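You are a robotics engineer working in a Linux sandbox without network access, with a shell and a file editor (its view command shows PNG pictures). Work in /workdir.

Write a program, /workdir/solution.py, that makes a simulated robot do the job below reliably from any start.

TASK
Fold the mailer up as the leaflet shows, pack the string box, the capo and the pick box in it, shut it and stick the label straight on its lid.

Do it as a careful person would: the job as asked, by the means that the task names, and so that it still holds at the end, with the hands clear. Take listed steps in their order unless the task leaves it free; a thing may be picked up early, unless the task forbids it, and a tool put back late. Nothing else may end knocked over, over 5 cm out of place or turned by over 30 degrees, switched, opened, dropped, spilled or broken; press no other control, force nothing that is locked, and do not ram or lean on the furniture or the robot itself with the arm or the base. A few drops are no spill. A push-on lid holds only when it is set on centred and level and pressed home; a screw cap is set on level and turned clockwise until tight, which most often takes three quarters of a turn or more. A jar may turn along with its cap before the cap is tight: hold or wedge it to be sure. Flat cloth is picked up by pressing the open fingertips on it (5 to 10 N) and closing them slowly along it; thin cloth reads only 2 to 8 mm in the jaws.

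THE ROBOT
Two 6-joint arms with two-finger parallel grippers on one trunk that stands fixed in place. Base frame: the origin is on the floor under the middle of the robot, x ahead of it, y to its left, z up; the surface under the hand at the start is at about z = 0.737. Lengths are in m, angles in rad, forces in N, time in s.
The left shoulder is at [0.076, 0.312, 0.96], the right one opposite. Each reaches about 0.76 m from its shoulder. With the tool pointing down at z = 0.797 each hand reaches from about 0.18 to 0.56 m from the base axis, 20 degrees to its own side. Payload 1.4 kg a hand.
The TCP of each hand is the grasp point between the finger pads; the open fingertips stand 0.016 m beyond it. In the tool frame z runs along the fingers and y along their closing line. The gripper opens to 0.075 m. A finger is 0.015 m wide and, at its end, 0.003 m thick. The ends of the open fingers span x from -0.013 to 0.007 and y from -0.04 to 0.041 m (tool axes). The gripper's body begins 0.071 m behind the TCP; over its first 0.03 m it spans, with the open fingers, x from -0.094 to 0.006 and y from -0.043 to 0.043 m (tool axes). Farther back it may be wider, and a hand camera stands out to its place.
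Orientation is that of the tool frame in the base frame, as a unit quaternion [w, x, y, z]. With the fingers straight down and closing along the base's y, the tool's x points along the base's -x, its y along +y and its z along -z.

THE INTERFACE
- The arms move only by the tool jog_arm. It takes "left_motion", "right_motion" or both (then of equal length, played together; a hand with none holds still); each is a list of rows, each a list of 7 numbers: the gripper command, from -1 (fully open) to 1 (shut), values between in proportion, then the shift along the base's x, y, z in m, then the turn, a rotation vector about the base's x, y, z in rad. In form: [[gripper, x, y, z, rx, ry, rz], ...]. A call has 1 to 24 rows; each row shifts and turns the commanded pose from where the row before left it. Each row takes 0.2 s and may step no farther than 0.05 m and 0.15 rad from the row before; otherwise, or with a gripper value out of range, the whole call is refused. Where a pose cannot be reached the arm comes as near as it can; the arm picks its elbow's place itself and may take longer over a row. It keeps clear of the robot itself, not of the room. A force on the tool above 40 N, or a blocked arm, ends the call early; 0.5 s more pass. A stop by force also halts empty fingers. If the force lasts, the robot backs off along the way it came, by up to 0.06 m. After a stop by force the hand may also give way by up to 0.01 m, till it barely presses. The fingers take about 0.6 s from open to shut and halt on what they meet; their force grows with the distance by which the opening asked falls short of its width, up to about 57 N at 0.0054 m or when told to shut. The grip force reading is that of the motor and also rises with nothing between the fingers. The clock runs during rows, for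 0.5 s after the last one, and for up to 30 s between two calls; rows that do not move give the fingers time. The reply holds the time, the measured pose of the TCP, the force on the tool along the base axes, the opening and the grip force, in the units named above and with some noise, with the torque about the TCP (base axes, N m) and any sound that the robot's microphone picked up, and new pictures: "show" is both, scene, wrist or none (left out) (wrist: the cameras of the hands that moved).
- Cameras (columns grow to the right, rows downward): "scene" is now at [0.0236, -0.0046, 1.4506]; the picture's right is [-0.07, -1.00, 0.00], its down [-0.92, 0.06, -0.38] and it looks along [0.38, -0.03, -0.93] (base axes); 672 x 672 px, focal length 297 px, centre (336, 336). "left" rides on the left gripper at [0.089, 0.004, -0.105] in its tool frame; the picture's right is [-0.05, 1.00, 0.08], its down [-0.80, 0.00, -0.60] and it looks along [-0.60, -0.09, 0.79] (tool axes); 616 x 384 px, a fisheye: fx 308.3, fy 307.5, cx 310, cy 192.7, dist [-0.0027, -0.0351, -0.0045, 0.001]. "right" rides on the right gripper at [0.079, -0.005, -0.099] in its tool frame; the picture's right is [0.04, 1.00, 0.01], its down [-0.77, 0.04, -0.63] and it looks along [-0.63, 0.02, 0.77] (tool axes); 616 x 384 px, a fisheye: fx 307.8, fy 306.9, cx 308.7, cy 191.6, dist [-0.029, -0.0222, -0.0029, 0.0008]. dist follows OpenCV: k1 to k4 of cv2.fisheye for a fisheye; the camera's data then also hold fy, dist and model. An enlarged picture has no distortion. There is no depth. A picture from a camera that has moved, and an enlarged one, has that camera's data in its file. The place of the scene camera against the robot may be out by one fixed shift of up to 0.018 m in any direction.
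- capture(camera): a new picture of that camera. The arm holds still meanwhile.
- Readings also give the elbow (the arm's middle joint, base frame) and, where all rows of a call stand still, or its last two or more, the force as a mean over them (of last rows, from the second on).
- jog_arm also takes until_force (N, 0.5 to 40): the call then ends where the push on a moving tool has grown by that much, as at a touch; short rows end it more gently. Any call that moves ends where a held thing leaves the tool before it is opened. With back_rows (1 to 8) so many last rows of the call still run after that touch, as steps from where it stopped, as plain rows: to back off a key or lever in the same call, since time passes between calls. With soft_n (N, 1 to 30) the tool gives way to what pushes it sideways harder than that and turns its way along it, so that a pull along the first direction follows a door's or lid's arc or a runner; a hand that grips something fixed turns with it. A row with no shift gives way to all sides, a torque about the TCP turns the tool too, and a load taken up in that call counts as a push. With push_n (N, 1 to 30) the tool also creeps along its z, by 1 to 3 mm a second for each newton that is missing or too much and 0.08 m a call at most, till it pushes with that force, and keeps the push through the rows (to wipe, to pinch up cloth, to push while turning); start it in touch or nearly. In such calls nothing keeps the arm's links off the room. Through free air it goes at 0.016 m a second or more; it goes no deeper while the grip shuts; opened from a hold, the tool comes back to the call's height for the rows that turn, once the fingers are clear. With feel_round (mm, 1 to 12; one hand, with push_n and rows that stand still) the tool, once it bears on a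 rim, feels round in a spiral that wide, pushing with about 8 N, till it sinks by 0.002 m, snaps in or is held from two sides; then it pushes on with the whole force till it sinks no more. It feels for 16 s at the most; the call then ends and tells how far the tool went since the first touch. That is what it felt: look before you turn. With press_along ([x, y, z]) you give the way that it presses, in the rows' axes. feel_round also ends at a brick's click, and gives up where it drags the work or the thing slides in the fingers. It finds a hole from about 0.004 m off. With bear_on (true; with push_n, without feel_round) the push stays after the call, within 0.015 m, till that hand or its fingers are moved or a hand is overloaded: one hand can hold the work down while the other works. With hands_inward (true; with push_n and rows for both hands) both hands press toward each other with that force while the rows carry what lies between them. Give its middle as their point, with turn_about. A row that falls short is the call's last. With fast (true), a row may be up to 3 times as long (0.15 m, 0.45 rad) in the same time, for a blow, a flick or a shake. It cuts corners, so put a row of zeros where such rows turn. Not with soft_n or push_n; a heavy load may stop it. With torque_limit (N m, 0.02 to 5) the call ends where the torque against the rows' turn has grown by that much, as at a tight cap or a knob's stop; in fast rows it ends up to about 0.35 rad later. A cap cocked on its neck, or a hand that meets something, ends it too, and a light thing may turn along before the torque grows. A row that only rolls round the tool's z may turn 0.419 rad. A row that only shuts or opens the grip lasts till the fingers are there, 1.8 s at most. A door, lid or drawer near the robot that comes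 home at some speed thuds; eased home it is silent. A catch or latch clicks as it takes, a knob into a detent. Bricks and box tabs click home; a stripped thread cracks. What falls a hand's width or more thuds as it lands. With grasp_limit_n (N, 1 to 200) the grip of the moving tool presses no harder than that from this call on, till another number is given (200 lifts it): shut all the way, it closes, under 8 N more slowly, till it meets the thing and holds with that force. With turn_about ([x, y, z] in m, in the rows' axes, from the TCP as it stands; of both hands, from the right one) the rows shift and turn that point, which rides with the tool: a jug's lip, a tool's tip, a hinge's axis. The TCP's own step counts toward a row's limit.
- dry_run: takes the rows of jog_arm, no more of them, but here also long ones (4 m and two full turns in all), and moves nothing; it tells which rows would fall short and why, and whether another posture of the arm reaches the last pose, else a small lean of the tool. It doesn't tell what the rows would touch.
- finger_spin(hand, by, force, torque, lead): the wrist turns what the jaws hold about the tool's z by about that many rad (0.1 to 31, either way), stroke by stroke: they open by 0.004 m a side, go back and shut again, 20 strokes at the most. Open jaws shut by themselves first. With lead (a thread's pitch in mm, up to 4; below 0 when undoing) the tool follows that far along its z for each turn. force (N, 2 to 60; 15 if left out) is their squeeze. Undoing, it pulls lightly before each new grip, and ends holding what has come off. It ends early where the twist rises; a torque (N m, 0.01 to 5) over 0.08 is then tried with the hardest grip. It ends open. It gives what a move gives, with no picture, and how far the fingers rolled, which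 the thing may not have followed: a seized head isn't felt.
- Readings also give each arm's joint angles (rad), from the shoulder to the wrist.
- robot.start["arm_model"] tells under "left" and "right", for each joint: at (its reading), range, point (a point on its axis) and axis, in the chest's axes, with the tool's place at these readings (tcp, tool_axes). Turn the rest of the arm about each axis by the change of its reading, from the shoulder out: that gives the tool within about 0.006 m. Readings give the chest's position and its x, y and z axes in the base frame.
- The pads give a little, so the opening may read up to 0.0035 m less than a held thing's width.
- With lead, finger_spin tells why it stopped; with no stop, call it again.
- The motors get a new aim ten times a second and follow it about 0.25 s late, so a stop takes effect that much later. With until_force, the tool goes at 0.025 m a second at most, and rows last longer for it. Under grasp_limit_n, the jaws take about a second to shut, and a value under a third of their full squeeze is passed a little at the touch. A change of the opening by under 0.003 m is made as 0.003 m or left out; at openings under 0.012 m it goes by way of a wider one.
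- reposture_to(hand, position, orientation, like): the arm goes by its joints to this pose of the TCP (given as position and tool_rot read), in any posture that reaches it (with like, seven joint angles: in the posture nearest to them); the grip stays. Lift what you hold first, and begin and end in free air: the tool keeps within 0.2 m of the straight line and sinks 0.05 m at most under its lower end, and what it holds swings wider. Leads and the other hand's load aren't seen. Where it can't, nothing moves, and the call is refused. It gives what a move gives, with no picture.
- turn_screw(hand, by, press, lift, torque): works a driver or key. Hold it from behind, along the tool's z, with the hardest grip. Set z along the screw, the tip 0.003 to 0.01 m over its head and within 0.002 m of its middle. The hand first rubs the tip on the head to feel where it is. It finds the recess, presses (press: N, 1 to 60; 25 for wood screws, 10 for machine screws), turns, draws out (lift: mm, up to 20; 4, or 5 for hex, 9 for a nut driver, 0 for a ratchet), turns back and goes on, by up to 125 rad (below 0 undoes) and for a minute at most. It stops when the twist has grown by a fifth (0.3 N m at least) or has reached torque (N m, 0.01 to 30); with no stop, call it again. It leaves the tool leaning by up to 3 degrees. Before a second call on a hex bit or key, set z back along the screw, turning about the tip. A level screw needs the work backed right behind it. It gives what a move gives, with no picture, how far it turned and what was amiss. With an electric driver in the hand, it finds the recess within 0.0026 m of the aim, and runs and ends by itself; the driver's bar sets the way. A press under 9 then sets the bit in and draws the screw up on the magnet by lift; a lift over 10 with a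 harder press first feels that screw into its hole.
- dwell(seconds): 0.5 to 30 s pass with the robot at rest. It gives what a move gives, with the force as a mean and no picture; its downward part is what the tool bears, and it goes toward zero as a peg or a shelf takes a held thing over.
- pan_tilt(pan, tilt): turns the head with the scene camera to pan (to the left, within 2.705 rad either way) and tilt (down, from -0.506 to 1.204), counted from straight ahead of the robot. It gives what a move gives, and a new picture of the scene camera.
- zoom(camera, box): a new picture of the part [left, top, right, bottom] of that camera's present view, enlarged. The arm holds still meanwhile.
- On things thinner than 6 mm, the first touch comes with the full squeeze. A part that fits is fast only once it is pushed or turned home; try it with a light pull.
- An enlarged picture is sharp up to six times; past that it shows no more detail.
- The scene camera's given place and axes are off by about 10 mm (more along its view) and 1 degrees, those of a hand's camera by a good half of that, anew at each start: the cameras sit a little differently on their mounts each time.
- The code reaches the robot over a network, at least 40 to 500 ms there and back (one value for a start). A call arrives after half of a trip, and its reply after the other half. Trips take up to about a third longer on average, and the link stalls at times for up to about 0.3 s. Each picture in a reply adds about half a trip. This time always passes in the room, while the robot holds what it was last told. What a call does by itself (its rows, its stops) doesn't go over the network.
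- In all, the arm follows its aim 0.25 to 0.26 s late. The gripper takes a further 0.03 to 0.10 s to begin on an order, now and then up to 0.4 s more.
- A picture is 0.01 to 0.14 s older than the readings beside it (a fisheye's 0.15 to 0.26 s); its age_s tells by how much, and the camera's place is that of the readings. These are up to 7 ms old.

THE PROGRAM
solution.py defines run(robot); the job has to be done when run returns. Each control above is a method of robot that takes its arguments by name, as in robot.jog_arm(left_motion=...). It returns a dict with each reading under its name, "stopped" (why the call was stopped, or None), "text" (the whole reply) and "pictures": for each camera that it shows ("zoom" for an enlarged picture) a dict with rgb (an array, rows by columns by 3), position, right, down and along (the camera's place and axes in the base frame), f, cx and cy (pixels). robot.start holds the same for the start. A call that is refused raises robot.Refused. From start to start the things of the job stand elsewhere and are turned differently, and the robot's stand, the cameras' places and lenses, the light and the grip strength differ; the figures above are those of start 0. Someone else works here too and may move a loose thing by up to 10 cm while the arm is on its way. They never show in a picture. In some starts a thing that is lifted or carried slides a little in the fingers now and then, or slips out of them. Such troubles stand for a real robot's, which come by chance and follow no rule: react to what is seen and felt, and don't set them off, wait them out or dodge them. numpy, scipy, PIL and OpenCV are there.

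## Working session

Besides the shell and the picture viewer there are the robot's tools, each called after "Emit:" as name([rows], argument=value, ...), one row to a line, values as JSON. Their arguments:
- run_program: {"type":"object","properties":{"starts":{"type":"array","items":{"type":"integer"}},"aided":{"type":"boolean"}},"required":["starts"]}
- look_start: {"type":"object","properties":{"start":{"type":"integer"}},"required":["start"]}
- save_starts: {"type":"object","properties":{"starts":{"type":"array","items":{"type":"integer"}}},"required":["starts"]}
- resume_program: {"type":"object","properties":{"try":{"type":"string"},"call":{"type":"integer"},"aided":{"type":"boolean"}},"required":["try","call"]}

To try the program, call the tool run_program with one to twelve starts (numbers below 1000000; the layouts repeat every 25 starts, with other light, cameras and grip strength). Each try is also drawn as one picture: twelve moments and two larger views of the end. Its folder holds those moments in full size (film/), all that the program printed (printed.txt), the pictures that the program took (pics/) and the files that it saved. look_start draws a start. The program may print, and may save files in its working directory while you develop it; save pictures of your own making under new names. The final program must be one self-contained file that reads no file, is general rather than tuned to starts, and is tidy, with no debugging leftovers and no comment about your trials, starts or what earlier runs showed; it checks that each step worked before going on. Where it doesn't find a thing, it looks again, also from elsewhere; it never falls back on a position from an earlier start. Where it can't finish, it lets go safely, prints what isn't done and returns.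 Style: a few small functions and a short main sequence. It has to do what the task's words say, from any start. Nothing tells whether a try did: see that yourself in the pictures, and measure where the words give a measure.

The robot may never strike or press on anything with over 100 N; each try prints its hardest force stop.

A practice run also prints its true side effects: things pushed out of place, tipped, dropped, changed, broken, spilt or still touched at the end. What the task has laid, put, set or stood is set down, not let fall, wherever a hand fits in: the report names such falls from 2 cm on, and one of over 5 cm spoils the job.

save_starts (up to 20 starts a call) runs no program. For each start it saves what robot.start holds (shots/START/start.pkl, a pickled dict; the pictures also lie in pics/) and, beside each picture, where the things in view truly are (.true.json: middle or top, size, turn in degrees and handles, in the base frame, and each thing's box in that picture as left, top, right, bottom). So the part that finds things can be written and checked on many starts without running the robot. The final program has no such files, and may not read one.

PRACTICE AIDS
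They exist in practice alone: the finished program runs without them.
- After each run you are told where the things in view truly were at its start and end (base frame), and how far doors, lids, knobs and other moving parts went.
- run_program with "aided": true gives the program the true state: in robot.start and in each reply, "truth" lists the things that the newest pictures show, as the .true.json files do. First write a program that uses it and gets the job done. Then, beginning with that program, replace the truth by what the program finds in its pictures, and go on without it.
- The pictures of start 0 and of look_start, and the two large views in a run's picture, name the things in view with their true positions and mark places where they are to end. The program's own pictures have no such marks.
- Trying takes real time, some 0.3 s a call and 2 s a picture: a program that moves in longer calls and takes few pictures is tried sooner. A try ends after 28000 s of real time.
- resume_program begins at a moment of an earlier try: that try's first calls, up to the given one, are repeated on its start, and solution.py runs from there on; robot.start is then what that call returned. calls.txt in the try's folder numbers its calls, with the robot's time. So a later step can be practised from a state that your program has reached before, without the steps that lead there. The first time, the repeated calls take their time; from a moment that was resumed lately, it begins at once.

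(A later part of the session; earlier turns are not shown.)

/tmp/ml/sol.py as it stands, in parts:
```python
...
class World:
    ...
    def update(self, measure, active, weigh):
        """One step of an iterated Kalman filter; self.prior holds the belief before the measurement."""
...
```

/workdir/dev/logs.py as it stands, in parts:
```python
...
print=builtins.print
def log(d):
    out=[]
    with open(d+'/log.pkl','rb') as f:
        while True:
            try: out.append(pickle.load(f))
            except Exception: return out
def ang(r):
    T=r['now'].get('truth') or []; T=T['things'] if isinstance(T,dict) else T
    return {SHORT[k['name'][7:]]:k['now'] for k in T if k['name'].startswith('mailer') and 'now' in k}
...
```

```bash
cd /workdir && python3 dev/sum.py 124 2>&1 | grep -A1 -E "start(102|122|117)" | cut -c1-1800; cat src/l_label.py
```

```text
== 124_start102 FAILED sticking the label on: Trouble('the arms do not get clear') t=2396 real 3993 cp | moves 26 | front×3 squaring mailer up×3 packing×3 shutting lid×7 sticking label on×3
    311 cost52t; 676 slip; 897 cost647; 897 cost85t; 900 shutting lid: it is not seen where it was; 906 cost397; 906 cost67t; 908 shutting lid: it is not seen where it was; 913 cost436; 913 cost68t; 920 cost501; 920 cost56t; 952 STOP; 952 sticking label on: an arm was held up on its way; 978 lid=59~90; 1023 cost60t; 1037 lid=58~90; 1039 sticking label on: arms have no room for a move
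--
== 124_start117 ok t=1838 real 3219 cpu 382 MB 342 | moves 18 | squaring mailer up×2 front×3 packing×3 sticking label on×2
    680 slip; 890 STOP; 890 sticking label on: an arm was held up on its way
== 124_start122 ok t=2146 real 4205 cpu 799 MB 422 | moves 13 | squaring mailer up×2 left back ear in×2 right back ear in×4 packing×5 sticking label on×2
    272 bearR=-39~24; 273 bearR=-39~35; 288 bearR=-39~45; 289 bearR=-39~45; 304 bearR=-39~42; 320 bearR=-39~48; 336 bearR=-39~80; 353 bearR=-39~112; 369 bearR=-39~112; 384 bearR=-39~107; 384 cost49; 414 front=77~66; 425 STOP; 425 right back ear in: an arm was held up on its way; 443 STOP; 443 right back ear in: an arm was held up on its way; 483 cost53; 655 slip; 656 packing: fingers are empty; 674 slip; 675 packing: fingers are empty; 829 cost58; 829 cost48t; 873 wingR=89~71; 881 sticking label on: it is not seen where it was
# ---------------------------------------------------------------- the label

LABEL_U = 17        # where the leaflet has the label (mm)


def peel_options(label):
    """Ways to take the label by the edge that stands up from the feeder."""
    edge = Hinge(label.middle - 0.025 * label.axes[:, 0], label.axes[:, 1], -label.axes[:, 0])
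    for angle, lean in product((35, 40, 44, 48, 52), (0, -8, 8, 16, 24, 32, 40)):
        grip = Pose(edge.at(5, 35), edge.tool(angle, lean, -1))
        ready = grip.moved(gap=0.062 * np.sin(rad(angle)))
        yield ((angle - 35) / 4) ** 2 + abs(lean) / 4, Way(
            near=[ready.back(0.04), ready.back(0.003)], take=[grip.moved(gap=0.02), grip], peel=[grip.moved(UP * 0.1)])


def lay_options(rig, grip, label):
    """Ways to lay the held label on the lid, far end first, and to draw the fingers off its near end."""
    square = rig.world.box()[0] @ rot(UP * np.pi / 2) @ label.axes.T @ grip.R
    for tilt in (50, 42, 34):
        R = rot(rig.way(1, 0) * (rad(tilt) - np.arctan2(square[:, 2] @ rig.way(0, 1), -square[2, 2]))) @ square
        lay = [Pose(rig.at(LABEL_U, 46 - r * np.cos(a), LID_TOP + r * np.sin(a)), R) for a, r in np.linspace((rad(92 - tilt), 77), (rad(4), 73), 6)]
        free = lay[-1].moved(R[:, 1] * np.sign(R[2, 1]) * 0.006, gap=0.012)
        yield (50 - tilt) / 4, Way(near=[lay[0].moved(UP * h) for h in (0.07, 0.015)], lay=lay, open=[free],
                                   leave=[free.moved(rig.way(0, -1) * 0.044), free.moved(rig.way(0, -1) * 0.044 + UP * 0.03)])


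def peel_label(rig, way):
    label = rig.obstacles["label"]

    def is_on_feeder():
        return is_near(find_label(rig.view(RIGHT), label.middle * LEVEL + rig.at(0, 0) * UP, 0.1), label)
    rig.travel({RIGHT: way[0]})
    make_sure(rig, is_on_feeder(), label.middle)
    rig.move({RIGHT: way.near}, step=0.012)
    rig.settle(RIGHT)
    rig.move({RIGHT: way.take}, wait=4, grasp_limit_n=200)
    rig.move({RIGHT: way.peel}, step=0.006)
    if rig.gap(RIGHT) < 0.0001 and is_on_feeder():
        raise Trouble("it stays on the feeder")


def stick_label(rig):
    world, things = rig.world, rig.obstacles
    label, feeder = things.pop("label"), things.pop("feeder")
    try:
        peel = rig.best({RIGHT: (list(peel_options(label)), world.card())})[RIGHT]
    finally:
        things.update(label=label, feeder=feeder)

    def plans():
        return {RIGHT: (list(lay_options(rig, peel.take[-1], label)), world.card(LID + ["front"])),
                LEFT: (pin_options(rig, [(0, LABEL_U, 25)], 6, LID_TOP), world.card())}
    make_room(rig, plans, FOR_LID)
    peel_label(rig, peel)
    world.find(rig.close_view(rig.at(0, 0), 0.25))
    ways = rig.best(plans())
    rig.travel({RIGHT: ways[RIGHT][0]}, 0.07)
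    rig.move({RIGHT: ways[RIGHT].near}, step=0.012)
    rig.settle(RIGHT)
    rig.move({RIGHT: ways[RIGHT].lay}, step=0.005)
    rig.travel({LEFT: ways[LEFT][0]})
    take_hold(rig, {LEFT: ways[LEFT]})
    rig.move({RIGHT: ways[RIGHT].open}, wait=3)
    rig.move({RIGHT: ways[RIGHT].leave}, step=0.005)


def press_label(rig):
    """Press the label down all over, from the end that stuck first."""
    hand = nearer_hand(rig)
    options = [((tilt / 25) ** 2, Way(presses=[press[k] for v, u in product((38, 19, 0, -19, -38), (-17, 17))
                                               for press in [pressing(rig.at(LABEL_U + u, v, LID_TOP), R, 5)] for k in (0, 1, 2, 1, 0)]))
               for tilt, R in LEANS[::3]]
    way = rig.best({hand: (options, rig.world.card())})[hand]
    rig.travel({hand: way[0]})
    rig.move({hand: way}, step=0.007)
    rig.park()


def label_lid(rig):
    def is_on(_):
        look(rig)
        if find_label(rig.close_view(rig.at(0, 0), 0.16), rig.at(0, 0, LID_TOP) - UP * LABEL_HEIGHT, 0.13):
            return True
        note_label(rig, locate(rig, "label", rig.obstacles["label"].middle))
    is_on(0)
    persist(rig, "sticking the label on", lambda _: stick_label(rig), is_on)
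    press_label(rig)
```

```bash
cd /workdir && ls runs/124_start100 | head -40; ./tr 124_start100 | tail -60 | cut -c1-260
```

```text
calls.txt
data.pkl
film
film.png
log.pkl
mark_0.pkl
mark_105.pkl
mark_132.pkl
mark_150.pkl
mark_192.pkl
mark_238.pkl
mark_286.pkl
mark_287.pkl
mark_300.pkl
mark_316.pkl
mark_332.pkl
mark_351.pkl
mark_381.pkl
mark_419.pkl
mark_446.pkl
mark_478.pkl
mark_504.pkl
mark_509.pkl
mark_529.pkl
mark_548.pkl
mark_568.pkl
mark_569.pkl
mark_585.pkl
mark_614.pkl
mark_630.pkl
mark_654.pkl
mark_681.pkl
mark_708.pkl
mark_732.pkl
mark_735.pkl
mark_79.pkl
mark_80.pkl
mark_812.pkl
ov_004_s.jpg
ov_016_l.jpg
465 prised err [0 4 0] innerR=12 outerR=7 topR=73
469 peak err [0 4 0] bearR=105 fearR=105 outerR=-0 topR=157
473 peak err [0 4 0] bearR=97 fearR=93 innerL=91 innerR=-6 outerR=66 topL=90 topR=42
474 done F29/12 err [0 4 0] innerR=-1 topR=67
478 look (0.419 -0.052 -89) outerR=34
478 - right side wall 1
478 plan 19 2s r[125 -32 77] t28@-81 c@-93 | l[-95 -50 73] t26@-90 c@-90
497 ! ['heard: click, click']
500 done F29/25 bearR=90 fearR=90 innerL=87 innerR=98 outerR=90 topL=94 topR=82
504 look (0.417 -0.053 -90) fearR=90~80 innerR=98~-1 topR=82~20
509 - packing 0
509 pick string box l off 0 gap 66 [-341 -43 11] t25@4 c@4
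523 done F4/2 
527 slot True [50. -7. 12.] yaw 90 tilt 0
529 - packing 1
529 pick capo l off 0 gap 69 [-351 42 11] t35@-173 c@-173
544 done F2/2 
547 slot True [-2. 2. 12.] yaw 90 tilt 0
548 - packing 2
548 pick pick box l off 0 gap 66 [-358 144 11] t25@-87 c@-87
565 done F2/1 
568 slot True [-55. -14. 12.] yaw 90 tilt 0
569 - lid's right wing 0
569 plan 20 1s r[148 63 176] t40@0 c@-0 | l[-118 109 19] t52@179 c@-91
580 peak back=89 lid=-1 tuck=-10 wingR=150
581 done F10/3 err [-3 1 0] tuck=-1 wingR=87
585 - lid's left wing 0
585 here inf -> goal (0.35 -0.00 -90) dislike 1
585 MOVE to (0.350 0.000 -90) 
593 done F4/2 err [ 0 -3 0] front=89
598 look (0.351 0.002 -90) topL=93~84
609 peak err [-9 -1 1] tuck=-9 wingL=145
610 done F2/10 err [-5 0 0] tuck=-1 wingL=84
614 - lid's tuck flap 0
625 peak err [-6 0 1] lid=1 tuck=81
626 done F1/10 err [-5 1 0] tuck=46
630 - shutting the lid 0
648 peak err [-11 -3 4] lid=35
649 done F9/10 err [28 7 16] back=91 lid=29
654 flush False lid None
654 - shutting the lid 1
674 peak err [-3 0 0] 
675 done F9/12 err [28 -5 10] 
681 flush False lid None
681 - shutting the lid 2
701 peak err [-5 1 0] TILT 6 lid=21 tuck=172
702 done F16/10 err [-5 1 0] back=89 lid=24 tuck=100
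708 flush False lid None
708 - shutting the lid 3
728 peak err [13 -7 0] back=91 lid=91 wingL=88 wingR=89
729 done F12/2 err [14 -8 0] 
732 flush True lid None
735 - sticking the label on 0
735 here inf -> goal (0.45 -0.00 -82) dislike 6
735 MOVE to (0.405 -0.000 -96) 
745 done F13/12 err [-22 -3 -9] 
749 MOVE to (0.450 -0.000 -82) 
756 done F11/10 err [-3 3 -1] 
782 done F12/10 err [19 2 8] lid=65
812 END FAILED sticking the label on: Trouble('the label is not to be seen') t=1525 real 2664 cpu 251 MB 386
```

```bash
cd /workdir && python3 dev/lg.py 124_start100 724 790 lr lid tuck 2>&1 | cut -c1-220
```

```text
724 track  l[0 -41 70] e[0 -2 2] F[0 0 4] g36 r[472 122 214] e[1 0 -2] F[0 0 0] g75 lid=75.9 tuck=124.2 box[1 -8 2 0 t0] 
725 track  l[0 -49 71] e[0 -2 2] F[0 0 3] g60 r[472 122 214] e[1 0 -2] F[-1 0 0] g75 lid=75.1 tuck=100.4 box[0 -11 2 0 t0] 
726 track  l[-1 -56 66] e[1 -2 1] F[0 0 3] g60 r[472 122 214] e[1 0 -2] F[-1 -1 -1] g75 lid=81.9 tuck=99.3 box[0 -15 2 0 t0] 
727 track  l[0 -56 59] e[0 -2 -2] F[-2 2 3] g60 r[472 122 214] e[1 0 -2] F[0 0 0] g75 lid=87.7 tuck=99.3 box[0 -15 2 0 t0] 
728 lead_lid_d  l[-2 -58 52] e[2 0 5] F[-2 -1 12] g60 r[472 122 214] e[1 0 -2] F[-1 0 0] g75 lid=91.2 tuck=99.5 box[0 -15 2 0 t0] 
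729 lead_lid_d  l[0 -58 126] e[0 0 1] F[0 1 -1] g60 r[472 122 214] e[1 0 -2] F[0 0 0] g75 lid=90.1 tuck=99.4 box[-1 -16 2 0 t0] 
730 travel  l[-388 -319 212] e[-1 0 1] F[0 0 0] g75 r[472 122 214] e[1 0 -2] F[0 1 -1] g75  box[-1 -16 2 0 t0] 
732      box[0 -2 2 -1 t0] 
736 travel  l[-52 -33 74] e[0 1 -1] F[0 1 0] g0 r[63 7 77] e[0 0 -3] F[0 0 1] g0 lid=90.1 box[0 -2 2 -1 t0] 
738 take_hold  l[-52 -33 74] e[0 1 -2] F[0 0 0] g0 r[63 7 77] e[0 0 -3] F[0 0 0] g0  
739 settle  l[-51 -32 73] e[0 1 0] F[0 -1 1] g0 r[64 6 75] e[0 1 0] F[2 -1 -1] g0  
740 take_hold  l[-51 -30 55] e[-1 -2 -3] F[0 0 1] g0 r[62 7 57] e[1 0 -3] F[1 1 2] g0 lid=91.2 box[0 -2 2 -1 t0] 
741 take_hold  l[-52 -28 53] e[0 -3 1] F[-1 2 12] g0 r[64 9 55] e[0 -2 1] F[1 1 11] g0  
742 move_maile  l[-95 62 53] e[4 -7 2] F[1 -3 9] g0 r[-13 155 53] e[3 -10 3] F[2 -2 9] g0  box[-60 113 2 29 t0] 
743 move_maile  l[-96 63 53] e[3 -3 2] F[2 -5 10] g0 r[-13 156 54] e[-1 -4 3] F[2 -4 9] g0  
744 settle  l[-95 62 53] e[3 -3 2] F[0 -1 12] g0 r[-13 155 54] e[0 -4 3] F[1 0 12] g0  
745 settle  l[-93 62 53] e[1 -3 1] F[0 0 11] g0 r[-13 155 54] e[0 -4 3] F[1 0 10] g0  
746 let_go  l[-52 -19 55] e[-2 3 -3] F[-1 -1 2] g0 r[50 40 57] e[2 2 -3] F[0 0 1] g0 lid=91.2 box[-6 20 2 9 t0] 
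747 let_go  l[-55 -19 68] e[0 3 5] F[-1 0 -1] g0 r[52 38 71] e[0 4 3] F[0 -1 -1] g0 lid=90.8 box[-6 20 2 9 t0] 
748 travel  l[-462 -246 214] e[0 0 -1] F[1 0 -1] g75 r[502 -149 215] e[0 -1 -2] F[0 2 0] g75  box[-6 20 2 9 t0] 
750 travel  l[-57 22 76] e[2 1 -1] F[-1 -1 0] g0 r[54 -28 77] e[0 0 -4] F[1 -1 0] g0 lid=90.8 box[0 -1 2 -1 t0] 
752 take_hold  l[-57 22 76] e[2 1 -1] F[0 0 -1] g0 r[54 -28 77] e[0 0 -4] F[0 -1 0] g0  
753 settle  l[-55 22 75] e[0 1 0] F[-1 -2 0] g0 r[54 -27 73] e[0 0 0] F[0 0 0] g0  
754 take_hold  l[-55 24 56] e[0 -2 -2] F[-1 0 0] g0 r[53 -27 53] e[0 -1 -1] F[0 0 0] g0 lid=91.2 box[0 -1 2 -1 t0] 
755 take_hold  l[-56 24 54] e[1 -2 2] F[-1 0 11] g0 r[54 -26 51] e[0 -1 4] F[0 0 10] g0  
756 move_maile  l[-52 48 54] e[1 -4 3] F[-1 -4 9] g0 r[66 7 51] e[-3 0 4] F[-1 -4 9] g0 lid=91.5 box[8 26 2 5 t0] 
757 let_go  l[-53 28 56] e[-2 -1 -2] F[-1 -1 2] g0 r[57 -23 53] e[-1 3 -1] F[1 -2 0] g0 lid=91.5 box[3 3 2 1 t0] 
758 let_go  l[-56 24 70] e[1 2 5] F[0 0 0] g0 r[56 -20 74] e[0 0 0] F[-1 0 0] g0 lid=79.2 tuck=99.1 box[3 3 2 1 t0] 
759 travel  l[-513 -175 213] e[-1 1 0] F[0 0 1] g75 r[445 -308 215] e[0 -2 -2] F[0 0 0] g75  box[3 3 2 1 t0] 
761 travel  l[-518 -171 213] e[0 1 0] F[1 -1 0] g75 r[356 -85 102] e[-1 1 -2] F[0 -1 -1] g36 tuck=99.7 box[1 0 2 0 t0] 
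764 peel_label  l[-518 -171 213] e[0 1 0] F[0 -1 0] g75 r[356 -55 80] e[0 1 -1] F[-1 0 0] g36 lid=58.3 tuck=99.7 box[1 0 2 0 t0] 
765 settle  l[-518 -171 213] e[0 1 0] F[0 0 0] g75 r[356 -54 79] e[1 0 0] F[1 0 0] g36  
766 peel_label  l[-518 -171 213] e[0 1 0] F[0 1 0] g75 r[357 -49 84] e[0 -2 -6] F[-1 -2 2] g0  
767 peel_label  l[-518 -171 213] e[0 1 0] F[0 0 0] g75 r[355 -51 175] e[1 0 2] F[1 0 -2] g0  
769 travel  l[-518 -172 213] e[0 1 0] F[1 1 -1] g75 r[18 -12 180] e[-1 0 -1] F[1 0 0] g0  
770 stick_labe  l[-518 -172 213] e[0 1 0] F[-1 0 0] g75 r[17 -11 128] e[0 0 -4] F[-1 0 1] g0  
771 settle  l[-518 -172 213] e[0 1 0] F[0 0 1] g75 r[17 -12 123] e[0 1 0] F[0 1 0] g0  
772 stick_labe  l[-518 -172 213] e[0 1 0] F[1 0 0] g75 r[14 -13 93] e[3 -14 -31] F[2 -2 9] g0 lid=67.7 tuck=97.4 box[0 5 2 -2 t0] 
773 travel  l[17 26 81] e[0 -1 -6] F[1 1 0] g0 r[14 -13 93] e[3 -14 -31] F[2 -1 6] g0 lid=68.1 tuck=96.8 box[0 5 2 -2 t0] 
774 take_hold  l[17 27 80] e[0 -2 -5] F[-1 2 1] g0 r[14 -13 93] e[3 -14 -31] F[1 -2 8] g0  
775 settle  l[17 26 79] e[0 -1 -4] F[-2 -1 3] g0 r[14 -13 93] e[3 -14 -31] F[2 -2 8] g0  
776 settle  l[18 27 79] e[-1 -2 -4] F[-1 -2 2] g0 r[14 -13 93] e[3 -14 -31] F[0 -2 7] g0 lid=68.1 tuck=96.7 box[0 5 2 -2 t0] 
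777 settle  l[18 27 79] e[-1 -2 -4] F[0 2 3] g0 r[14 -13 93] e[3 -14 -31] F[1 -1 7] g0  
778 settle  l[18 27 79] e[-1 -2 -4] F[1 5 3] g0 r[14 -13 93] e[3 -14 -31] F[1 -2 7] g0  
779 take_hold  l[20 28 76] e[-3 -3 -22] F[-1 2 7] g0 r[14 -13 93] e[3 -14 -31] F[2 -2 8] g0 lid=68.1 tuck=96.5 box[0 5 2 -2 t0] 
780 take_hold  l[19 28 74] e[-2 -3 -17] F[-2 0 12] g0 r[14 -13 93] e[3 -14 -31] F[2 -2 6] g0 lid=68.2 tuck=96.4 box[0 5 2 -2 t0] 
781 stick_labe  l[19 29 74] e[-2 -4 -17] F[-2 1 10] g0 r[14 -8 98] e[3 -14 -31] F[0 -2 8] g12 lid=68.3 tuck=95.7 box[0 5 2 -2 t0] 
782 stick_labe  l[18 22 66] e[-1 3 -9] F[0 -1 8] g0 r[13 -55 107] e[4 -12 -10] F[0 1 0] g12 lid=65.3 tuck=98.5 box[-1 -19 2 -8 t0] 
783 let_go  l[19 22 69] e[-2 3 -15] F[0 0 2] g0 r[13 -55 107] e[4 -12 -10] F[-1 2 1] g12  
784 let_go  l[15 25 74] e[2 0 1] F[2 3 -1] g0 r[13 -55 107] e[4 -12 -10] F[0 1 2] g12 lid=65.4 tuck=98.5 box[-1 -19 2 -8 t0] 
785 travel  l[-510 -152 250] e[0 -1 0] F[0 -1 -1] g75 r[439 -303 216] e[1 0 0] F[-1 -1 -1] g75  box[1 -22 2 -8 t0] 
786 travel  l[-519 -171 213] e[0 0 0] F[1 -1 -2] g75 r[437 -318 215] e[1 1 -2] F[-1 0 -2] g75  
788      box[1 0 2 -0 t0] 
```

```bash
cd /workdir && cat src/g_hold.py
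```

```text
# ---------------------------------------------------------------- holding and moving the mailer

END = {LEFT: "L", RIGHT: "R"}
PLACES = A(list(product(np.arange(0.33, 0.52, 0.02), np.arange(-0.26, 0.27, 0.02), rad(np.arange(-130, -49, 8)))))
# Places (x, y, yaw) where the arms best reach the work.
FOR_WALLS, FOR_SIDES, FOR_LID = A([0.455, -0.02, -1.34]), A([0.445, 0, -1.57]), A([0.382, 0, -1.57])


class Hinge(NamedTuple):
    """Places and tool axes about a point of a crease (mm, degrees; at 0 its panel lies along flat)."""
    point: np.ndarray
    axis: np.ndarray
    flat: np.ndarray

    def along(self, angle):
        return rot(self.axis * rad(angle)) @ self.flat

    def at(self, radius, angle, ahead=0.0):
        return self.point + (self.along(angle) * radius + self.along(angle + 90) * ahead) / 1000

    def next(self, radius, angle):
        """The crease at the far edge of this one's panel."""
        return self._replace(point=self.at(radius, angle))

    def tool(self, angle, lean, camera):
        """The hand stands out at this angle, closes across the crease, leans along it and has its camera that way."""
        return frame(-self.along(angle) - self.axis * np.tan(rad(lean)), x=self.axis * camera)

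    def pushing(self, length, angle, R, gap, overlap=0, force=0.0):
        """The pose in which one finger's pad, reaching that far over the panel's far edge, holds it at this angle."""
        z, y = R[:, 2], R[:, 1] * np.sign(np.cross(R[:, 1], R[:, 2]) @ self.axis)
        inward = z / np.linalg.norm(np.cross(z, self.axis)) if z @ self.along(angle + 90) < 0 else -self.along(angle)
        return Pose(self.at(length, angle, -CARD / 2) + inward * overlap / 1000 + y * gap / 2, R, gap, force * self.along(angle + 90))

    def turned(self, pose, angle):
        R = rot(self.axis * rad(angle))
        return pose.carried(R, self.point - R @ self.point)


def crease(rig, name, place):
    """A panel's crease as it lies now, at this u or v of the pattern."""
    parent, (u, v), (a, b), _ = PANELS[name]
    R, t = rig.world.panels()[parent]
    return Hinge(t + R @ A([place if a else u, v if a else place, CARD / 2]) / 1000, R @ [a, b, 0], R @ [-b, a, 0])


def tilted(rig, toward, tilt, camera):
    """Tool axes for a hand that leans by tilt toward a way (u, v), with its camera toward a way (u, v)."""
    return frame(-rig.way(*toward) * np.sin(rad(tilt)) - UP * np.cos(rad(tilt)), x=rig.way(*camera))


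def pressing(p, R, force):
    """Touch first and only then bear down, so that nothing slides."""
    return [Pose(p + 0.018 * UP, R), Pose(p - 0.003 * UP, R), Pose(p, R, 0.0, -force * UP)]


def pin_options(rig, spots, force, height=CARD):
    """Ways for a hand to hold the mailer down at one of these spots (dislike, u, v)."""
    return [(dislike + (tilt / 35) ** 2, Way(hold=pressing(p, R, force)))
            for dislike, u, v in spots for p in [rig.at(u, v, height)] for tilt, R in LEANS]


def side_parts(hand):
    return [name + END[hand] for name in ("outer", "top", "inner", "fear", "bear")]


def gripping(grip, borne):
    return Way(hold=[grip.back(0.06, gap=0.04), grip.back(0.03, gap=0.04), grip.moved(gap=0.028), grip, borne])


def wall_grip_options(rig, hand, force):
    """Ways to grip a finished side wall and press it down, with a twist that keeps the mailer's far end on the table too."""
    s, options = SIDE[hand], []
    for place, lean, camera in product((-24, -10), (12, 20, 26), (s, -s)):
        outer = crease(rig, "outer" + END[hand], place)
        grip = Pose(outer.at(18, 90, 3.3), outer.tool(90, s * lean, camera))
        borne = Pose(grip.p, rot(rig.way(0, -s) * force * 0.005) @ grip.R, 0.0, -force * UP)
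        options.append((abs(lean - 20) / 8 + (place + 24) / 20 + (camera != s), gripping(grip, borne)))
    return options


def front_grip_options(rig, hand):
    front = crease(rig, "front", 28 * SIDE[hand])
    return [(4 + (lean / 20) ** 2, gripping(grip, grip.moved(force=-0.5 * UP))) for lean, camera in product(range(-30, 31, 15), (1, -1))
            for grip in [Pose(front.at(28, 90), front.tool(90, lean, camera))]]


def take_hold(rig, ways):
    """Follow ways whose last two poses are the touch and the press."""
    rig.exits.update({h: way[-2::-1] for h, way in ways.items()})
    rig.move({h: way[:-2] for h, way in ways.items()}, step=0.02, grasp_limit_n=200)
    held_up = [h for h in ways if np.linalg.norm(rig.miss(h)) > 0.015]
    if held_up:
        raise rig.snag(held_up)
    rig.settle(*ways, within=0.002)
    rig.move({h: way[-2:-1] for h, way in ways.items()}, step=0.008, wait=2)
    if any(way[0].gap and not 0.001 < rig.gap(h) < 0.016 for h, way in ways.items()):
        raise Trouble("the wall is not in the fingers")
    rig.move({h: way[-1:] for h, way in ways.items()}, step=0.01)


def draw_back(rig, hand):
    """Ease off and take a hand out of whatever it is in."""
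    rig.trim[hand] = np.zeros(3)
    pose = Pose(*rig.pose(hand), min(rig.gap(hand) + 0.015, OPEN))
    options = [(dislike, [pose.back(far).moved(UP * high)])
               for dislike, far, high in ((30, 0, 0.005), (0, 0.06, 0.01), (2, 0.03, 0.04), (4, 0, 0.06), (15, 0.025, 0.005))]
    with suppress(Trouble):
        rig.move({hand: [pose] + options[rig.rate(hand, options, rig.world.card())[0].argmin()][1]}, step=0.012)


def let_go(rig):
    for _ in range(3):
        exits, rig.exits = rig.exits, {}
        with suppress(Trouble):
            if exits:
                rig.move({h: way[:1] for h, way in exits.items()}, step=0.015)
                rig.trim.update({h: np.zeros(3) for h in exits})
                rig.move(exits, step=0.015)
            return rig.park()
        for hand in HANDS:
            draw_back(rig, hand)
    raise Trouble("the arms do not get clear")


def crowding(rig, places):
    """For each of these places, the cost of the mailer coming near other things or the robot, or its floor near the table's edge."""
    now = rig.world.place()
    middles = places * LEVEL + rig.at(0, 0) * UP
    edges = (rig.world.edges()[0][::3] - rig.at(0, 0)) @ rot(UP * (now - places)) + middles[:, None]
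    room = np.minimum(rig.room(edges), edges[..., 0] - 0.12).min(1)
    return short(room, 0.025, 0.006) + short(room, 0.006, 0.0007) + short(-rig.table.distance(middles), 0.09, 0.02)


def next_stop(rig, goal):
    """A place on the least crowded way to a goal that takes only a small turn and shift."""
    now, cell = rig.world.place(), A([0.015, 0.015, 0.06])
    start = ((now - goal + np.pi) % (2 * np.pi) - np.pi) / cell
    corner = np.minimum(start, 0).round() - 6
    cells = np.stack(np.indices(np.abs(start).round().astype(int) + 13), -1) + corner
    toll = A([crowding(rig, now + (layer.reshape(-1, 3) - start) * cell) for layer in cells]).reshape(cells.shape[:3]) / 10
    rest, lengths = np.where(cells.any(-1), 1e9, 0), np.linalg.norm(np.indices((3, 3, 3)) - 1, axis=0)
    for _ in range(80):
        rest = np.minimum(rest, grey_erosion(rest, structure=-lengths) + toll)
    hop = np.linalg.norm(cells - start, axis=-1)
    near = (hop < 9.3) & (rest <= max(rest.flat[hop.argmin()] - 3, 0))
    line = map_coordinates(toll, (np.linspace(start, cells[near], 10) - corner).T, order=1).mean(1)
    return now + (cells[near][(hop[near] * (0.5 + 0.7 * line) + rest[near]).argmin()] - start) * cell


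def slide_options(rig, hand, motions):
    """Ways for a hand to press on a level panel on its own side and take that along. The fingers creep on card, so they go farther."""
    panels, middles, options = rig.world.panels(), A([turn @ rig.at(0, 0) + shift for turn, shift in motions]), []
    spots = [(0, "lid", 55, 152), (0, "lid", 55, 200)] if rig.world.angle("lid") > 80 else [
        (0, "floor", 55, 0), (0, "outer", 125, 0), (4, "inner", 186, 0), (0, "front", 70, -88), (0, "back", 70, 88), (0, "lid", 40, 150)]
    for (dislike, name, u, v), end in product(spots, HANDS):
        R, t = panels.get(name + END[end]) or panels[name]
        spot = t + R @ flat([(SIDE[end] * u, v)])[0] + UP * CARD / 2000
        track = A([turn @ spot + shift for turn, shift in motions])
        track += 0.5 * (track - track[2]) - 0.25 * (middles - middles[2])
        aside, drag = -SIDE[hand] * (motions[2][0] @ (spot - rig.at(0, 0)))[1], 4 * unit(track[-1] - spot + 1e-9) - 10 * UP
        for tilt, R in LEANS[::2] if abs(R[2, 2]) > 0.99 and aside > 0 else []:
            options.append((dislike + 5 - aside / 0.04 + (tilt / 25) ** 2, Way(
                hold=pressing(track[0], R, 10), draw=[Pose(p, R, 0.0, drag) for p in track[1:]], leave=pressing(track[-1], R, 0)[1::-1])))
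    card, (R, t) = rig.world.card(), motions[-1]
    costs = [rig.rate(hand, [(dislike, way[part]) for dislike, way in options], points)[0]
             for part, points in ((slice(3), card), (slice(-3, None), card @ R.T + t))]
    return [(cost, way) for cost, (_, way) in zip(np.max(costs, 0), options)]


def carry_options(rig, hand, motions):
    """Ways for a hand to take the mailer along by a wall that is locked."""
    grips, card = wall_grip_options(rig, hand, 0.5), rig.world.card(side_parts(hand) + ["front"])
    if rig.world.angle("outerR") > 80:
        grips += front_grip_options(rig, hand)
    costs = [rig.rate(hand, [(dislike, way.carried(R, t)) for dislike, way in grips], card @ R.T + t)[0] for R, t in motions]
    return [(cost, Way(hold=way, draw=[way[-1].carried(*m) for m in motions[1:]], leave=way.carried(*motions[-1])[-2::-1]))
            for cost, (_, way) in zip(np.max(costs, 0), grips)]


def move_mailer(rig, goal):
    """Take the mailer over the table: by a wall if it is open and has a locked one, else under both hands."""
    world = rig.world
    motions = [motion(world.place(), place) for place in np.linspace(world.place(), goal, 5)]
    if world.angle("outerL") > 80 > world.angle("lid"):
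        plans = [{h: (carry_options(rig, h, motions), [-UP])} for h in HANDS if world.angle("outer" + END[h]) > 80]
        ways = rig.best(min(plans, key=lambda plan: rig.weigh(plan)[0]))
    else:
        ways = rig.best({h: (slide_options(rig, h, motions), [-UP]) for h in HANDS})
    rig.travel({h: way[0] for h, way in ways.items()})
    check_mailer(rig)
    take_hold(rig, {h: way.hold for h, way in ways.items()})
    rig.exits = {}
    rig.move({h: way.draw for h, way in ways.items()}, step=0.008, turn=0.08)
    with suppress(Trouble):
        rig.settle(*ways, within=0.004, most=0.025)
    world.x[world.PLACE], rig.exits = goal, {h: way.leave for h, way in ways.items()}
    let_go(rig)
    look(rig)


def better_place(rig, plan, wish, least):
    """The place for the mailer, if there is one, where the hands' plans cost least and less than this."""
    world, here, goal = rig.world, rig.world.x.copy(), None
    dislikes = place_dislikes(rig, wish)
    order = dislikes.copy()
    for _ in range(30):
        k = order.argmin()
        if order[k] >= least:
            break
        world.x[world.PLACE] = PLACES[k]
        cost = dislikes[k] + rig.weigh(plan(), least=least - dislikes[k])[0]
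        least, goal = (cost, PLACES[k]) if cost < least else (least, goal)
        order += 6 * np.exp(-(((PLACES - PLACES[k]) / [0.03, 0.045, 0.2]) ** 2).sum(1))
        order[k] = np.inf
    world.x = here
    return goal


def make_room(rig, plan, wish):
    """The hands' ways for a step, after moving the mailer if they reach it much better elsewhere."""
    least, ways = rig.weigh(plan())
    for bother in (12, 25, 60):
        goal = better_place(rig, plan, wish, least - bother) if least > bother else None
        if goal is None:
            break
        shift_mailer(rig, goal)
        least, ways = rig.weigh(plan())
    if not ways:
        raise Trouble("there is no room for the arms to do it")
    return ways


def place_dislikes(rig, wish):
    """How much worse than the best each place is: crowded, far from the wished one or with the feeder in the right hand's way."""
    beside = PLACES * LEVEL + rig.at(0, 0) * UP + rot(UP * PLACES) @ [0.17, 0.12, 0.04]
    dislikes = np.concatenate([crowding(rig, some) for some in np.array_split(PLACES, 10)])
    dislikes += ((np.abs(PLACES - wish) / [0.03, 0.018, 0.14]) ** [2, 1, 2]).sum(1)
    dislikes += short(rig.obstacles["feeder"].distance(beside), 0.11, 0.025)
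    return dislikes - dislikes.min()


def shift_mailer(rig, goal):
    for _ in range(12):
        stop = next_stop(rig, goal)
        move_mailer(rig, stop)
        if np.allclose(np.sin(stop - goal), 0):
            return
    raise Trouble("the mailer does not turn")


def is_near(seen, thing):
    return seen and np.linalg.norm(seen.middle - thing.middle) < 0.012 and abs(seen.axes[:, 0] @ thing.axes[:, 1]) < 0.15


def make_sure(rig, seen, place):
    """Go on only if a thing is still seen in its place, or was found there again after the arms had hidden it."""
    if not seen and not any(np.linalg.norm(place - doubt) < 0.006 for doubt in rig.doubts):
        rig.doubts.append(place)
        raise Doubt("it is not seen where it was")


def check_mailer(rig):
    """Look past the arms whether the mailer is still in its place."""
    world, before = rig.world, rig.world.x
    world.nudge(rig.close_view(rig.at(0, 50, 30), 0.27), world.SLIDES, (16, 8, 4, 2))
    moved, world.x = np.abs(world.x - before)[world.PLACE], before
    make_sure(rig, (moved < [0.007, 0.007, 0.05]).all(), rig.at(0, 0))


def set_to(rig, wish, hand, plans):
    """Bring a hand to the beginning of its work and let the other one hold the mailer. plans gives (options, card to avoid) for each."""
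    world, other = rig.world, OTHER[hand]
    ways = make_room(rig, lambda: {h: (list(options), card) for h, (options, card) in zip((hand, other), plans())}, wish)
    planned = world.place()
    rig.travel({h: way[0] for h, way in ways.items()})
    check_mailer(rig)
    take_hold(rig, {other: ways[other].carried(*motion(planned, world.place()))})
    world.loosen(0.003, 1)
    world.see(rig.view(hand))
    return ways[hand].carried(*motion(planned, world.place()))


def persist(rig, what, step, is_done, tries=4):
    """Take a step until it is seen to be done. Both are told how often it has been taken before."""
    rig.snags, rig.doubts, failures = {h: [] for h in HANDS}, [], 0
    while failures < tries and len(rig.doubts) < 12:
        try:
            step(failures)
        except Trouble as trouble:
            print(f"{what}: {trouble}")
            failures -= isinstance(trouble, Doubt)
            for hand in set(HANDS) - set(rig.exits):
                draw_back(rig, hand)
        let_go(rig)
        if is_done(max(failures, 0)):
            return
        failures += 1
    raise Trouble(f"{what} does not work")
```

```bash
cd /workdir && ./tr 124_start102 760 | cut -c1-240 | head -110; cat dev/lids.py | head -40
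```

```text
763 look (0.372 0.102 -89) innerL=87~96 topL=93~84
763 done F2/1 
764 look (0.372 0.102 -89) innerL=87~96 topL=93~84
764 - lid's right wing 0
764 here inf -> goal (0.33 0.06 -74) dislike 5
764 MOVE to (0.330 0.060 -74) 
771 done F4/1 err [ 0 -4 -1] back=89
776 look (0.330 0.065 -73) topL=93~84
788 peak err [-8 -1 -3] TILT 2 tuck=-8 wingR=146
789 done F12/3 err [-6 0 -2] tuck=-1 wingR=85
793 look (0.334 0.065 -72) topL=93~84
793 - lid's left wing 0
804 peak err [-5 -1 1] lid=-2 tuck=-16 wingL=144
805 done F1/10 err [-3 0 0] tuck=-5 wingL=84
809 look (0.337 0.066 -73) topL=93~84
809 - lid's tuck flap 0
820 peak err [-6 -1 0] tuck=83
821 done F2/9 err [-5 0 0] lid=1 tuck=47
825 look (0.337 0.066 -74) topL=93~84
825 - shutting the lid 0
845 peak back=91 lid=22 tuck=166
846 done F7/11 lid=12 tuck=97
850 look (0.336 0.067 -74) topL=93~84
851 flush False lid None
851 - shutting the lid 1
872 peak err [20 8 -2] lid=88 wingL=88 wingR=89
873 done F16/2 err [27 4 -3] lid=55
875 look (0.310 0.064 -71) topL=93~84
876 flush False lid None
876 - shutting the lid 2
891 peak err [-3 10 -2] TILT 2 back=90 lid=37 tuck=172 wingL=84 wingR=85
892 done F4/11 err [-4 10 -3] lid=38 tuck=103
896 look (0.312 0.059 -69) topL=93~84
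897 flush False lid None
897 - shutting the lid 3
897 here 17 -> goal (0.37 0.10 -90) dislike 0
897 MOVE to (0.370 0.100 -90) 
900 no room
900 shutting the lid: it is not seen where it was
902 done F3/2 err [-12 -2 -2] lid=52 wingL=88 wingR=88
905 look (0.325 0.063 -67) innerL=87~96 topL=93~84 wingL=88~75
906 flush False lid None
906 - shutting the lid 3
906 here 14 -> goal (0.37 0.10 -90) dislike 0
906 MOVE to (0.370 0.100 -90) 
908 no room
908 shutting the lid: it is not seen where it was
910 done F1/2 err [ 0 -26 1] lid=57
912 look (0.325 0.090 -68) innerL=87~96 topL=93~84
913 flush False lid None
913 - shutting the lid 3
913 here 15 -> goal (0.37 0.10 -90) dislike 0
913 MOVE to (0.370 0.100 -90) 
915 no room
915 shutting the lid: it is not seen where it was
917 done F2/2 err [ 5 -17 3] lid=55
919 look (0.321 0.109 -71) innerL=87~96 topL=93~84 tuck=102~93
920 flush False lid 55.0
920 - shutting the lid 3
920 here inf -> goal (0.37 0.10 -90) dislike 0
920 MOVE to (0.370 0.100 -90) 
923 no room
923 shutting the lid: an arm was held up on its way
924 done F1/16 back=91 lid=92
928 look (0.324 0.130 -70) innerL=87~96 lid=90 topL=93~84 wingL=88~77
929 flush True lid 89.6
930 look (0.324 0.130 -70) innerL=87~96 topL=93~84
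932 - sticking the label on 0
932 here inf -> goal (0.45 0.08 -74) dislike 7
932 MOVE to (0.450 0.080 -74) 
941 done F13/14 err [-28 13 -1] lid=92
945 look (0.479 0.069 -73) topL=93~84
952 ! stopped in row 2 (right hand)
952 sticking the label on: an arm was held up on its way
954 done F2/2 
958 look (0.478 0.069 -73) topL=93~84
961 - sticking the label on 1
961 here 264 -> goal (0.37 -0.22 -90) dislike 6
961 MOVE to (0.400 -0.040 -80) 
974 done F15/15 err [24 28 0] 
978 look (0.381 -0.070 -83) err [0 3 1] lid=59~90 tuck=102~90
978 MOVE to (0.370 -0.205 -90) 
991 done F15/11 err [ 4 31 -2] lid=92
996 look (0.376 -0.237 -92) lid=89 tuck=102~90
996 MOVE to (0.370 -0.220 -90) 
1007 done F12/10 err [ 4 -1 -1] lid=92
1012 look (0.364 -0.213 -89) lid=90 tuck=102~90
1012 plan 37 15s r[ 17 5 192] t37@-117 c@-9 | l[17 25 75] t55@179 c@-110
1032 done F7/3 err [4 2 1] lid=91
1037 look (0.361 -0.213 -89) lid=58~90 tuck=102~90
1039 - sticking the label on 2
1039 no plan 
1039 sticking the label on: the arms have no room for a move
1041 done F2/2 
1041 no plan travel
1043 no plan travel
1045 no plan travel
1047 ERROR FAILED sticking the label on: Trouble('the arms do not get clear') [('label_lid', 2233), ('persist', 1515), ('let_go', 1343)]
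1047 END FAILED sticking the label on: Trouble('the arms do not get clear') t=2396 real 3993 cpu 501 MB 376
"""lids.py RUN...: course of crease_tuck and lead_lid_down: lid/tuck(box dv, tilt)"""
exec(open('/workdir/dev/logs.py').read())
for d in sorted(sum((glob.glob(f'/workdir/runs/{a}_*') for a in sys.argv[1:]),[])):
    if not os.path.exists(d+'/log.pkl'): continue
    T={}; cur=None; out=[]
    for r in log(d):
        T.update(ang(r)); by=[b.split(':')[0] for b in r['by']]
        st=[k for k in('crease_tuck','lead_lid_down') if k in by and 'make_room' not in by and 'set_to' not in by and 'settle' not in by]
        if r['control']!='jog_arm': continue
        if 'settle' in by: continue
        if not st:
            if cur: out[-1]+=f" => {T['lid']:.0f}/{T['tuck']:.0f}"
            cur=None; continue
        t=r['now'].get('truth') or []; t=t['things'] if isinstance(t,dict) else t; m=[k for k in t if k['name']=='mailer']
        if st[0]!=cur: cur=st[0]; out.append(f"{d[14:].replace('_start','/')} {r['n']} {cur[:4]}"); x=r['x'][World.BOX]
        dv=(A(m[0]['centre'])-x[:3])@rot(UP*x[5])*1000 if m else [0,0]
        out[-1]+=f" {T['lid']:.0f}/{T['tuck']:.0f}"+(f"({dv[1]:.0f})" if abs(dv[1])>3 else '')+(f"t{m[0]['tilt']:.0f}" if m and m[0]['tilt']>1 else '')
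    for o in out: print(o)
```

```bash
cd /workdir && sed -n 1,200p dev/logs.py | head -150; cat dev/lg.py
```

```text
exec(open('/workdir/dev/off.py').read())
print=builtins.print
def log(d):
    out=[]
    with open(d+'/log.pkl','rb') as f:
        while True:
            try: out.append(pickle.load(f))
            except Exception: return out
def ang(r):
    T=r['now'].get('truth') or []; T=T['things'] if isinstance(T,dict) else T
    return {SHORT[k['name'][7:]]:k['now'] for k in T if k['name'].startswith('mailer') and 'now' in k}
def at_call(run,n):
    d=rundir(run); rig=load(run,max(m for m in (int(f.split('_')[-1][:-4]) for f in glob.glob(d+'/mark_*')) if m<=n)); r=[r for r in log(d) if r['n']==n][0]
    rig.now.update(r['now']); rig.world.x=r['x'].copy(); rig.goal={h:Pose(*g) for h,g in r['goal'].items()}; return rig,r
def nearest(rig,h):
    p,R=_pose(rig,h); out=[]
    for name,(Q,t) in rig.world.panels().items():
        X=(PANEL_POINTS[name]@Q.T+t-p)@R
        d=[np.linalg.norm(np.maximum(np.maximum(b.min(0)-X,X-b.max(0)),0),axis=1).min() for b in hand_blocks(rig.gap(h))]
        if min(d)<.012: out.append('%s %.0f/b%d'%(name,min(d)*1000,np.argmin(d)))
    c=rig.arms[h].balls(rig.arms[h].inverse(p,R)[None],A([rig.gap(h)]))[0]
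    for name,b in rig.obstacles.items():
        D=b.distance(c)-RADII
        if D.min()<.02: out.append('%s %.0f/%d'%(name,D.min()*1000,D.argmin()))
    return describe(rig,Pose(p,R))+' '+' '.join(out)
# lg.py RUN a b hands(l/r/lr) [crease ...]: per call readings
exec(open('/workdir/dev/off.py').read())
d=rundir(sys.argv[1]); a,b=int(sys.argv[2]),int(sys.argv[3]); hs=[h for h in HANDS if h[0] in sys.argv[4]]; f=open(d+'/log.pkl','rb'); last=None
I=lambda v:'%d %d %d'%tuple(np.round(v))
while 1:
    try: r=pickle.load(f)
    except EOFError: break
    if not a<=r['n']<=b: continue
    x=r['x'][World.BOX]; R=rot(UP*x[5]); t=x[:3]; now=r['now']; s=''
    if r['control'] in('jog_arm',):
        for h in hs:
            p=r['pose'][h][0]; g=r['goal'][h]
            s+=f" {h[0]}[{I((p-t)@R*1000)}] e[{I((g[0]-p)@R*1000)}] F[{I(A(now[h+'_wrist_force'])@R)}] g{now[h+'_finger_gap']*1000:.0f}"
    T=now.get('truth') or []; T=T['things'] if isinstance(T,dict) else T
    an={SHORT[k['name'][7:]]:k['now'] for k in T if k['name'].startswith('mailer') and 'now' in k}; m=[k for k in T if k['name']=='mailer']
    s2=' '.join(f'{k}={an[k]:.1f}' for k in sys.argv[5:] if k in an)
    if m: s2+=' box[%s %.0f t%.0f]'%(I((A(m[0]['centre'])-t)@R*1000),(m[0]['yaw']-np.degrees(x[5])+180)%360-180,m[0]['tilt'])
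    if s2==last: s2=''
    elif s2: last=s2
    if s or s2: builtins.print(r['n'],r['by'][-1].split(':')[0][:10] if s else '  ',s,s2,(now.get('stopped') or '')[:50])
```

```bash
cd /workdir && cat > /tmp/r1.py <<'E'
exec(open('/workdir/dev/logs.py').read())
for d in sorted(sum((glob.glob(f'/workdir/runs/{a}_*') for a in sys.argv[1:]),[])):
    if not os.path.exists(d+'/log.pkl'): continue
    T={}; out=''; on=False; last=None
    for r in log(d):
        a=ang(r); T.update(a); by=[b.split(':')[0] for b in r['by']]
        if T.get('lid',0)>87.9 and not on:
            on=True
        if on and 'lid' in a and r['control']=='jog_arm':
            who=[k for k in ('lead_lid_down','move_mailer','peel_label','stick_label','press_label','crease_tuck') if k in by]
            w=who[0][:2] if who else '--'
            if 'move_mailer' in by: w='mv'
            if last is None or abs(a['lid']-last)>0.25:
                out+=f" {r['n']}{w}:{a['lid']:.1f}"; last=a['lid']
    if on: print(d[14:].replace('_start','/'), f"tuck {T['tuck']:.0f} fr {T['front']:.1f} bk {T['back']:.1f} w {T['wingL']:.0f} {T['wingR']:.0f}", out[:300])
E
python3 /tmp/r1.py 117 118 119 120 121 122 123 124; ls runs | tail -50 | tr '\n' ' '
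```

```text
118/13 tuck 89 fr 89.2 bk 91.3 w 88 89  635le:89.5 636le:90.9
118/20 tuck 89 fr 89.2 bk 91.2 w 88 89  744le:88.2 745le:90.8
118/3 tuck 89 fr 89.2 bk 91.2 w 88 89  740le:88.3 741le:90.8 755mv:91.5 760mv:91.1
120/54 tuck 89 fr 89.0 bk 91.4 w 89 89  770le:90.8
120/66 tuck 96 fr 89.3 bk 91.4 w 88 89  804le:91.0 830st:90.2 831st:89.2 835st:90.0 836st:90.7 845pr:90.0 846pr:90.7 850pr:91.0
120/73 tuck 88 fr 89.2 bk 91.2 w 88 89  819le:88.9 820le:90.8 836mv:91.5 841mv:91.0
120/8 tuck 89 fr 89.2 bk 91.2 w 89 89  785le:88.0 786le:90.8
121/54 tuck 97 fr 89.3 bk 91.4 w 88 89  735le:91.1 736le:90.7 749mv:91.1 750mv:91.5 752mv:91.1 771st:90.6 777st:91.1 780--:90.6 789pr:90.9
121/60 tuck 88 fr 89.4 bk 90.9 w 89 89  624le:88.1 625le:89.2 626le:90.8 640mv:91.5 645mv:91.2
121/61 tuck 88 fr 89.2 bk 91.2 w 89 89  674le:90.1 675le:90.8 694mv:91.5 715mv:91.0
121/69 tuck 54 fr 90.9 bk 91.4 w 88 89  744le:89.7 745le:55.3 749mv:69.4 751mv:86.9 752--:87.2 754--:68.7 755--:55.6 759mv:70.2 761mv:86.6 764--:75.5 765--:55.4 770mv:77.5 772mv:86.1 775--:80.9 776--:55.4 781mv:76.3 783mv:86.1 786--:80.9 787--:55.4
121/71 tuck 94 fr 89.3 bk 91.3 w 89 89  695le:90.2 696le:90.9 714mv:91.5 719mv:91.0 735st:90.3 741st:91.1 742--:89.8 750pr:73.0 751pr:81.0 752pr:89.1 753pr:83.7 754pr:90.6 755pr:91.0
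121/77 tuck 96 fr 89.4 bk 91.3 w 88 89  774le:88.9 775le:91.0 789mv:91.5 794mv:91.2 795mv:81.2 809st:88.5 815st:88.8 816st:91.1 818--:90.7 825pr:89.7 827pr:90.7 830pr:91.0
121/84 tuck 94 fr 89.3 bk 91.4 w 88 89  711le:90.9 727mv:91.5 732mv:90.9 733mv:90.3
121/89 tuck 97 fr 89.4 bk 91.4 w 89 89  868le:91.1 882mv:91.5 887mv:91.1 903st:90.3 904st:89.8 909st:90.8 919pr:89.9 921pr:90.6 923pr:91.0
121/90 tuck 96 fr 89.3 bk 91.3 w 88 89  672le:89.4 673le:91.0 695st:90.4 696st:90.0 700st:90.9 710pr:90.1 712pr:90.4 714pr:90.9
121/99 tuck 89 fr 89.2 bk 91.3 w 88 89  975le:88.1 976le:90.9
124/100 tuck 98 fr 88.6 bk 91.3 w 88 88  728le:91.2 729le:90.1 740mv:91.2 747mv:90.8 754mv:91.2 756mv:91.5 758mv:79.2 764pe:58.3 772st:67.7 773st:68.1 782st:65.3
124/101 tuck 96 fr 89.4 bk 91.3 w 88 89  800le:91.0 815mv:91.5 821mv:77.8 837st:88.2 843st:91.2 844--:88.7 845--:76.1 852pr:77.6 853pr:90.0 854pr:90.9
124/102 tuck 102 fr 89.4 bk 91.2 w 88 88  872le:88.2 873le:55.0 889cr:54.7 891cr:36.7 892cr:38.4 899mv:51.6 902--:52.1 907mv:58.9 909--:57.0 914mv:68.8 916--:55.0 921mv:74.6 923mv:91.5 925--:90.3 926--:89.6 937mv:91.0 938mv:91.5 943mv:89.8 968mv:91.5 975mv:89.0 976mv:74.3 977--:58.7 979mv:75.3 982--:76.6 983--:77.9 984mv:90.6 985mv:91.5 99
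124/103 tuck 95 fr 89.4 bk 91.3 w 88 89  797le:91.0 812mv:91.5 818mv:91.2 819mv:90.6 831mv:91.0 834mv:89.8 850st:89.4 860--:89.1 867pr:84.9 868pr:74.6 869pr:89.9 870pr:90.2 871pr:90.9
124/105 tuck 88 fr 89.3 bk 91.1 w 89 89  817le:88.2 818le:90.9 834mv:91.5 839mv:91.1
124/106 tuck 102 fr 89.4 bk 91.4 w 88 89  802le:91.3 803le:90.4 813mv:91.1 815mv:91.5 820mv:90.6 821mv:89.4 839st:83.8 840st:83.4 844st:87.6 845st:91.3 847--:90.4 856pr:81.8 857pr:63.9 858pr:76.8 859pr:89.0 860pr:89.7 861pr:91.4 862pr:89.7
124/107 tuck 96 fr 89.4 bk 91.3 w 89 89  715le:90.8 731mv:91.5 736mv:91.0 751st:90.4 761st:90.8 770pr:89.5 771pr:89.8 772pr:90.5 774pr:91.0
124/109 tuck 96 fr 89.4 bk 91.3 w 89 89  714le:88.3 715le:91.0 731mv:91.5 736mv:90.9 751st:90.5 752st:89.5 768pr:70.4 769pr:72.0 770pr:89.1 772pr:90.5 773pr:91.0
124/112 tuck 94 fr 89.4 bk 91.2 w 88 89  739le:91.0 754mv:91.5 759mv:91.1 760mv:80.8 763pe:71.2 774st:87.3 780st:88.0 781st:91.0 783--:90.2 788pr:79.8 790pr:77.6 791pr:76.0 792pr:86.8 793pr:80.5 794pr:90.6 795pr:91.0
124/113 tuck 96 fr 89.4 bk 91.2 w 89 89  675le:90.4 676le:91.0 692mv:91.5 698mv:90.8 714st:90.1 715st:89.2 718st:88.9 731pr:76.1 732pr:70.8 733pr:82.5 734pr:85.3 735pr:89.9 736pr:91.1 737pr:90.5
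124/117 tuck 95 fr 89.2 bk 91.4 w 88 89  861le:89.5 862le:90.9 863le:90.6 875mv:90.9 876mv:91.5 881mv:90.9 927st:90.3 929st:90.0 934st:90.9
124/122 tuck 89 fr 89.2 bk 91.2 w 88 89  867le:90.8
118_start7 118_start9 119_start10 119_start11 119_start14 119_start15 119_start17 119_start18 119_start19 119_start21 119_start23 119_start4 119_start6 119_start8 120_start54 120_start60 120_start61 120_start66 120_start67 120_start69 120_start71 120_start72 120_start73 120_start8 121_start54 121_start60 121_start61 121_start67 121_start69 121_start71 121_start72 121_start77 121_start84 121_start89 121_start90 121_start99 122_start99 123_start99 124_start100 124_start101 124_start102 124_start103 124_start105 124_start106 124_start107 124_start109 124_start112 124_start113 124_start117 124_start122 
```

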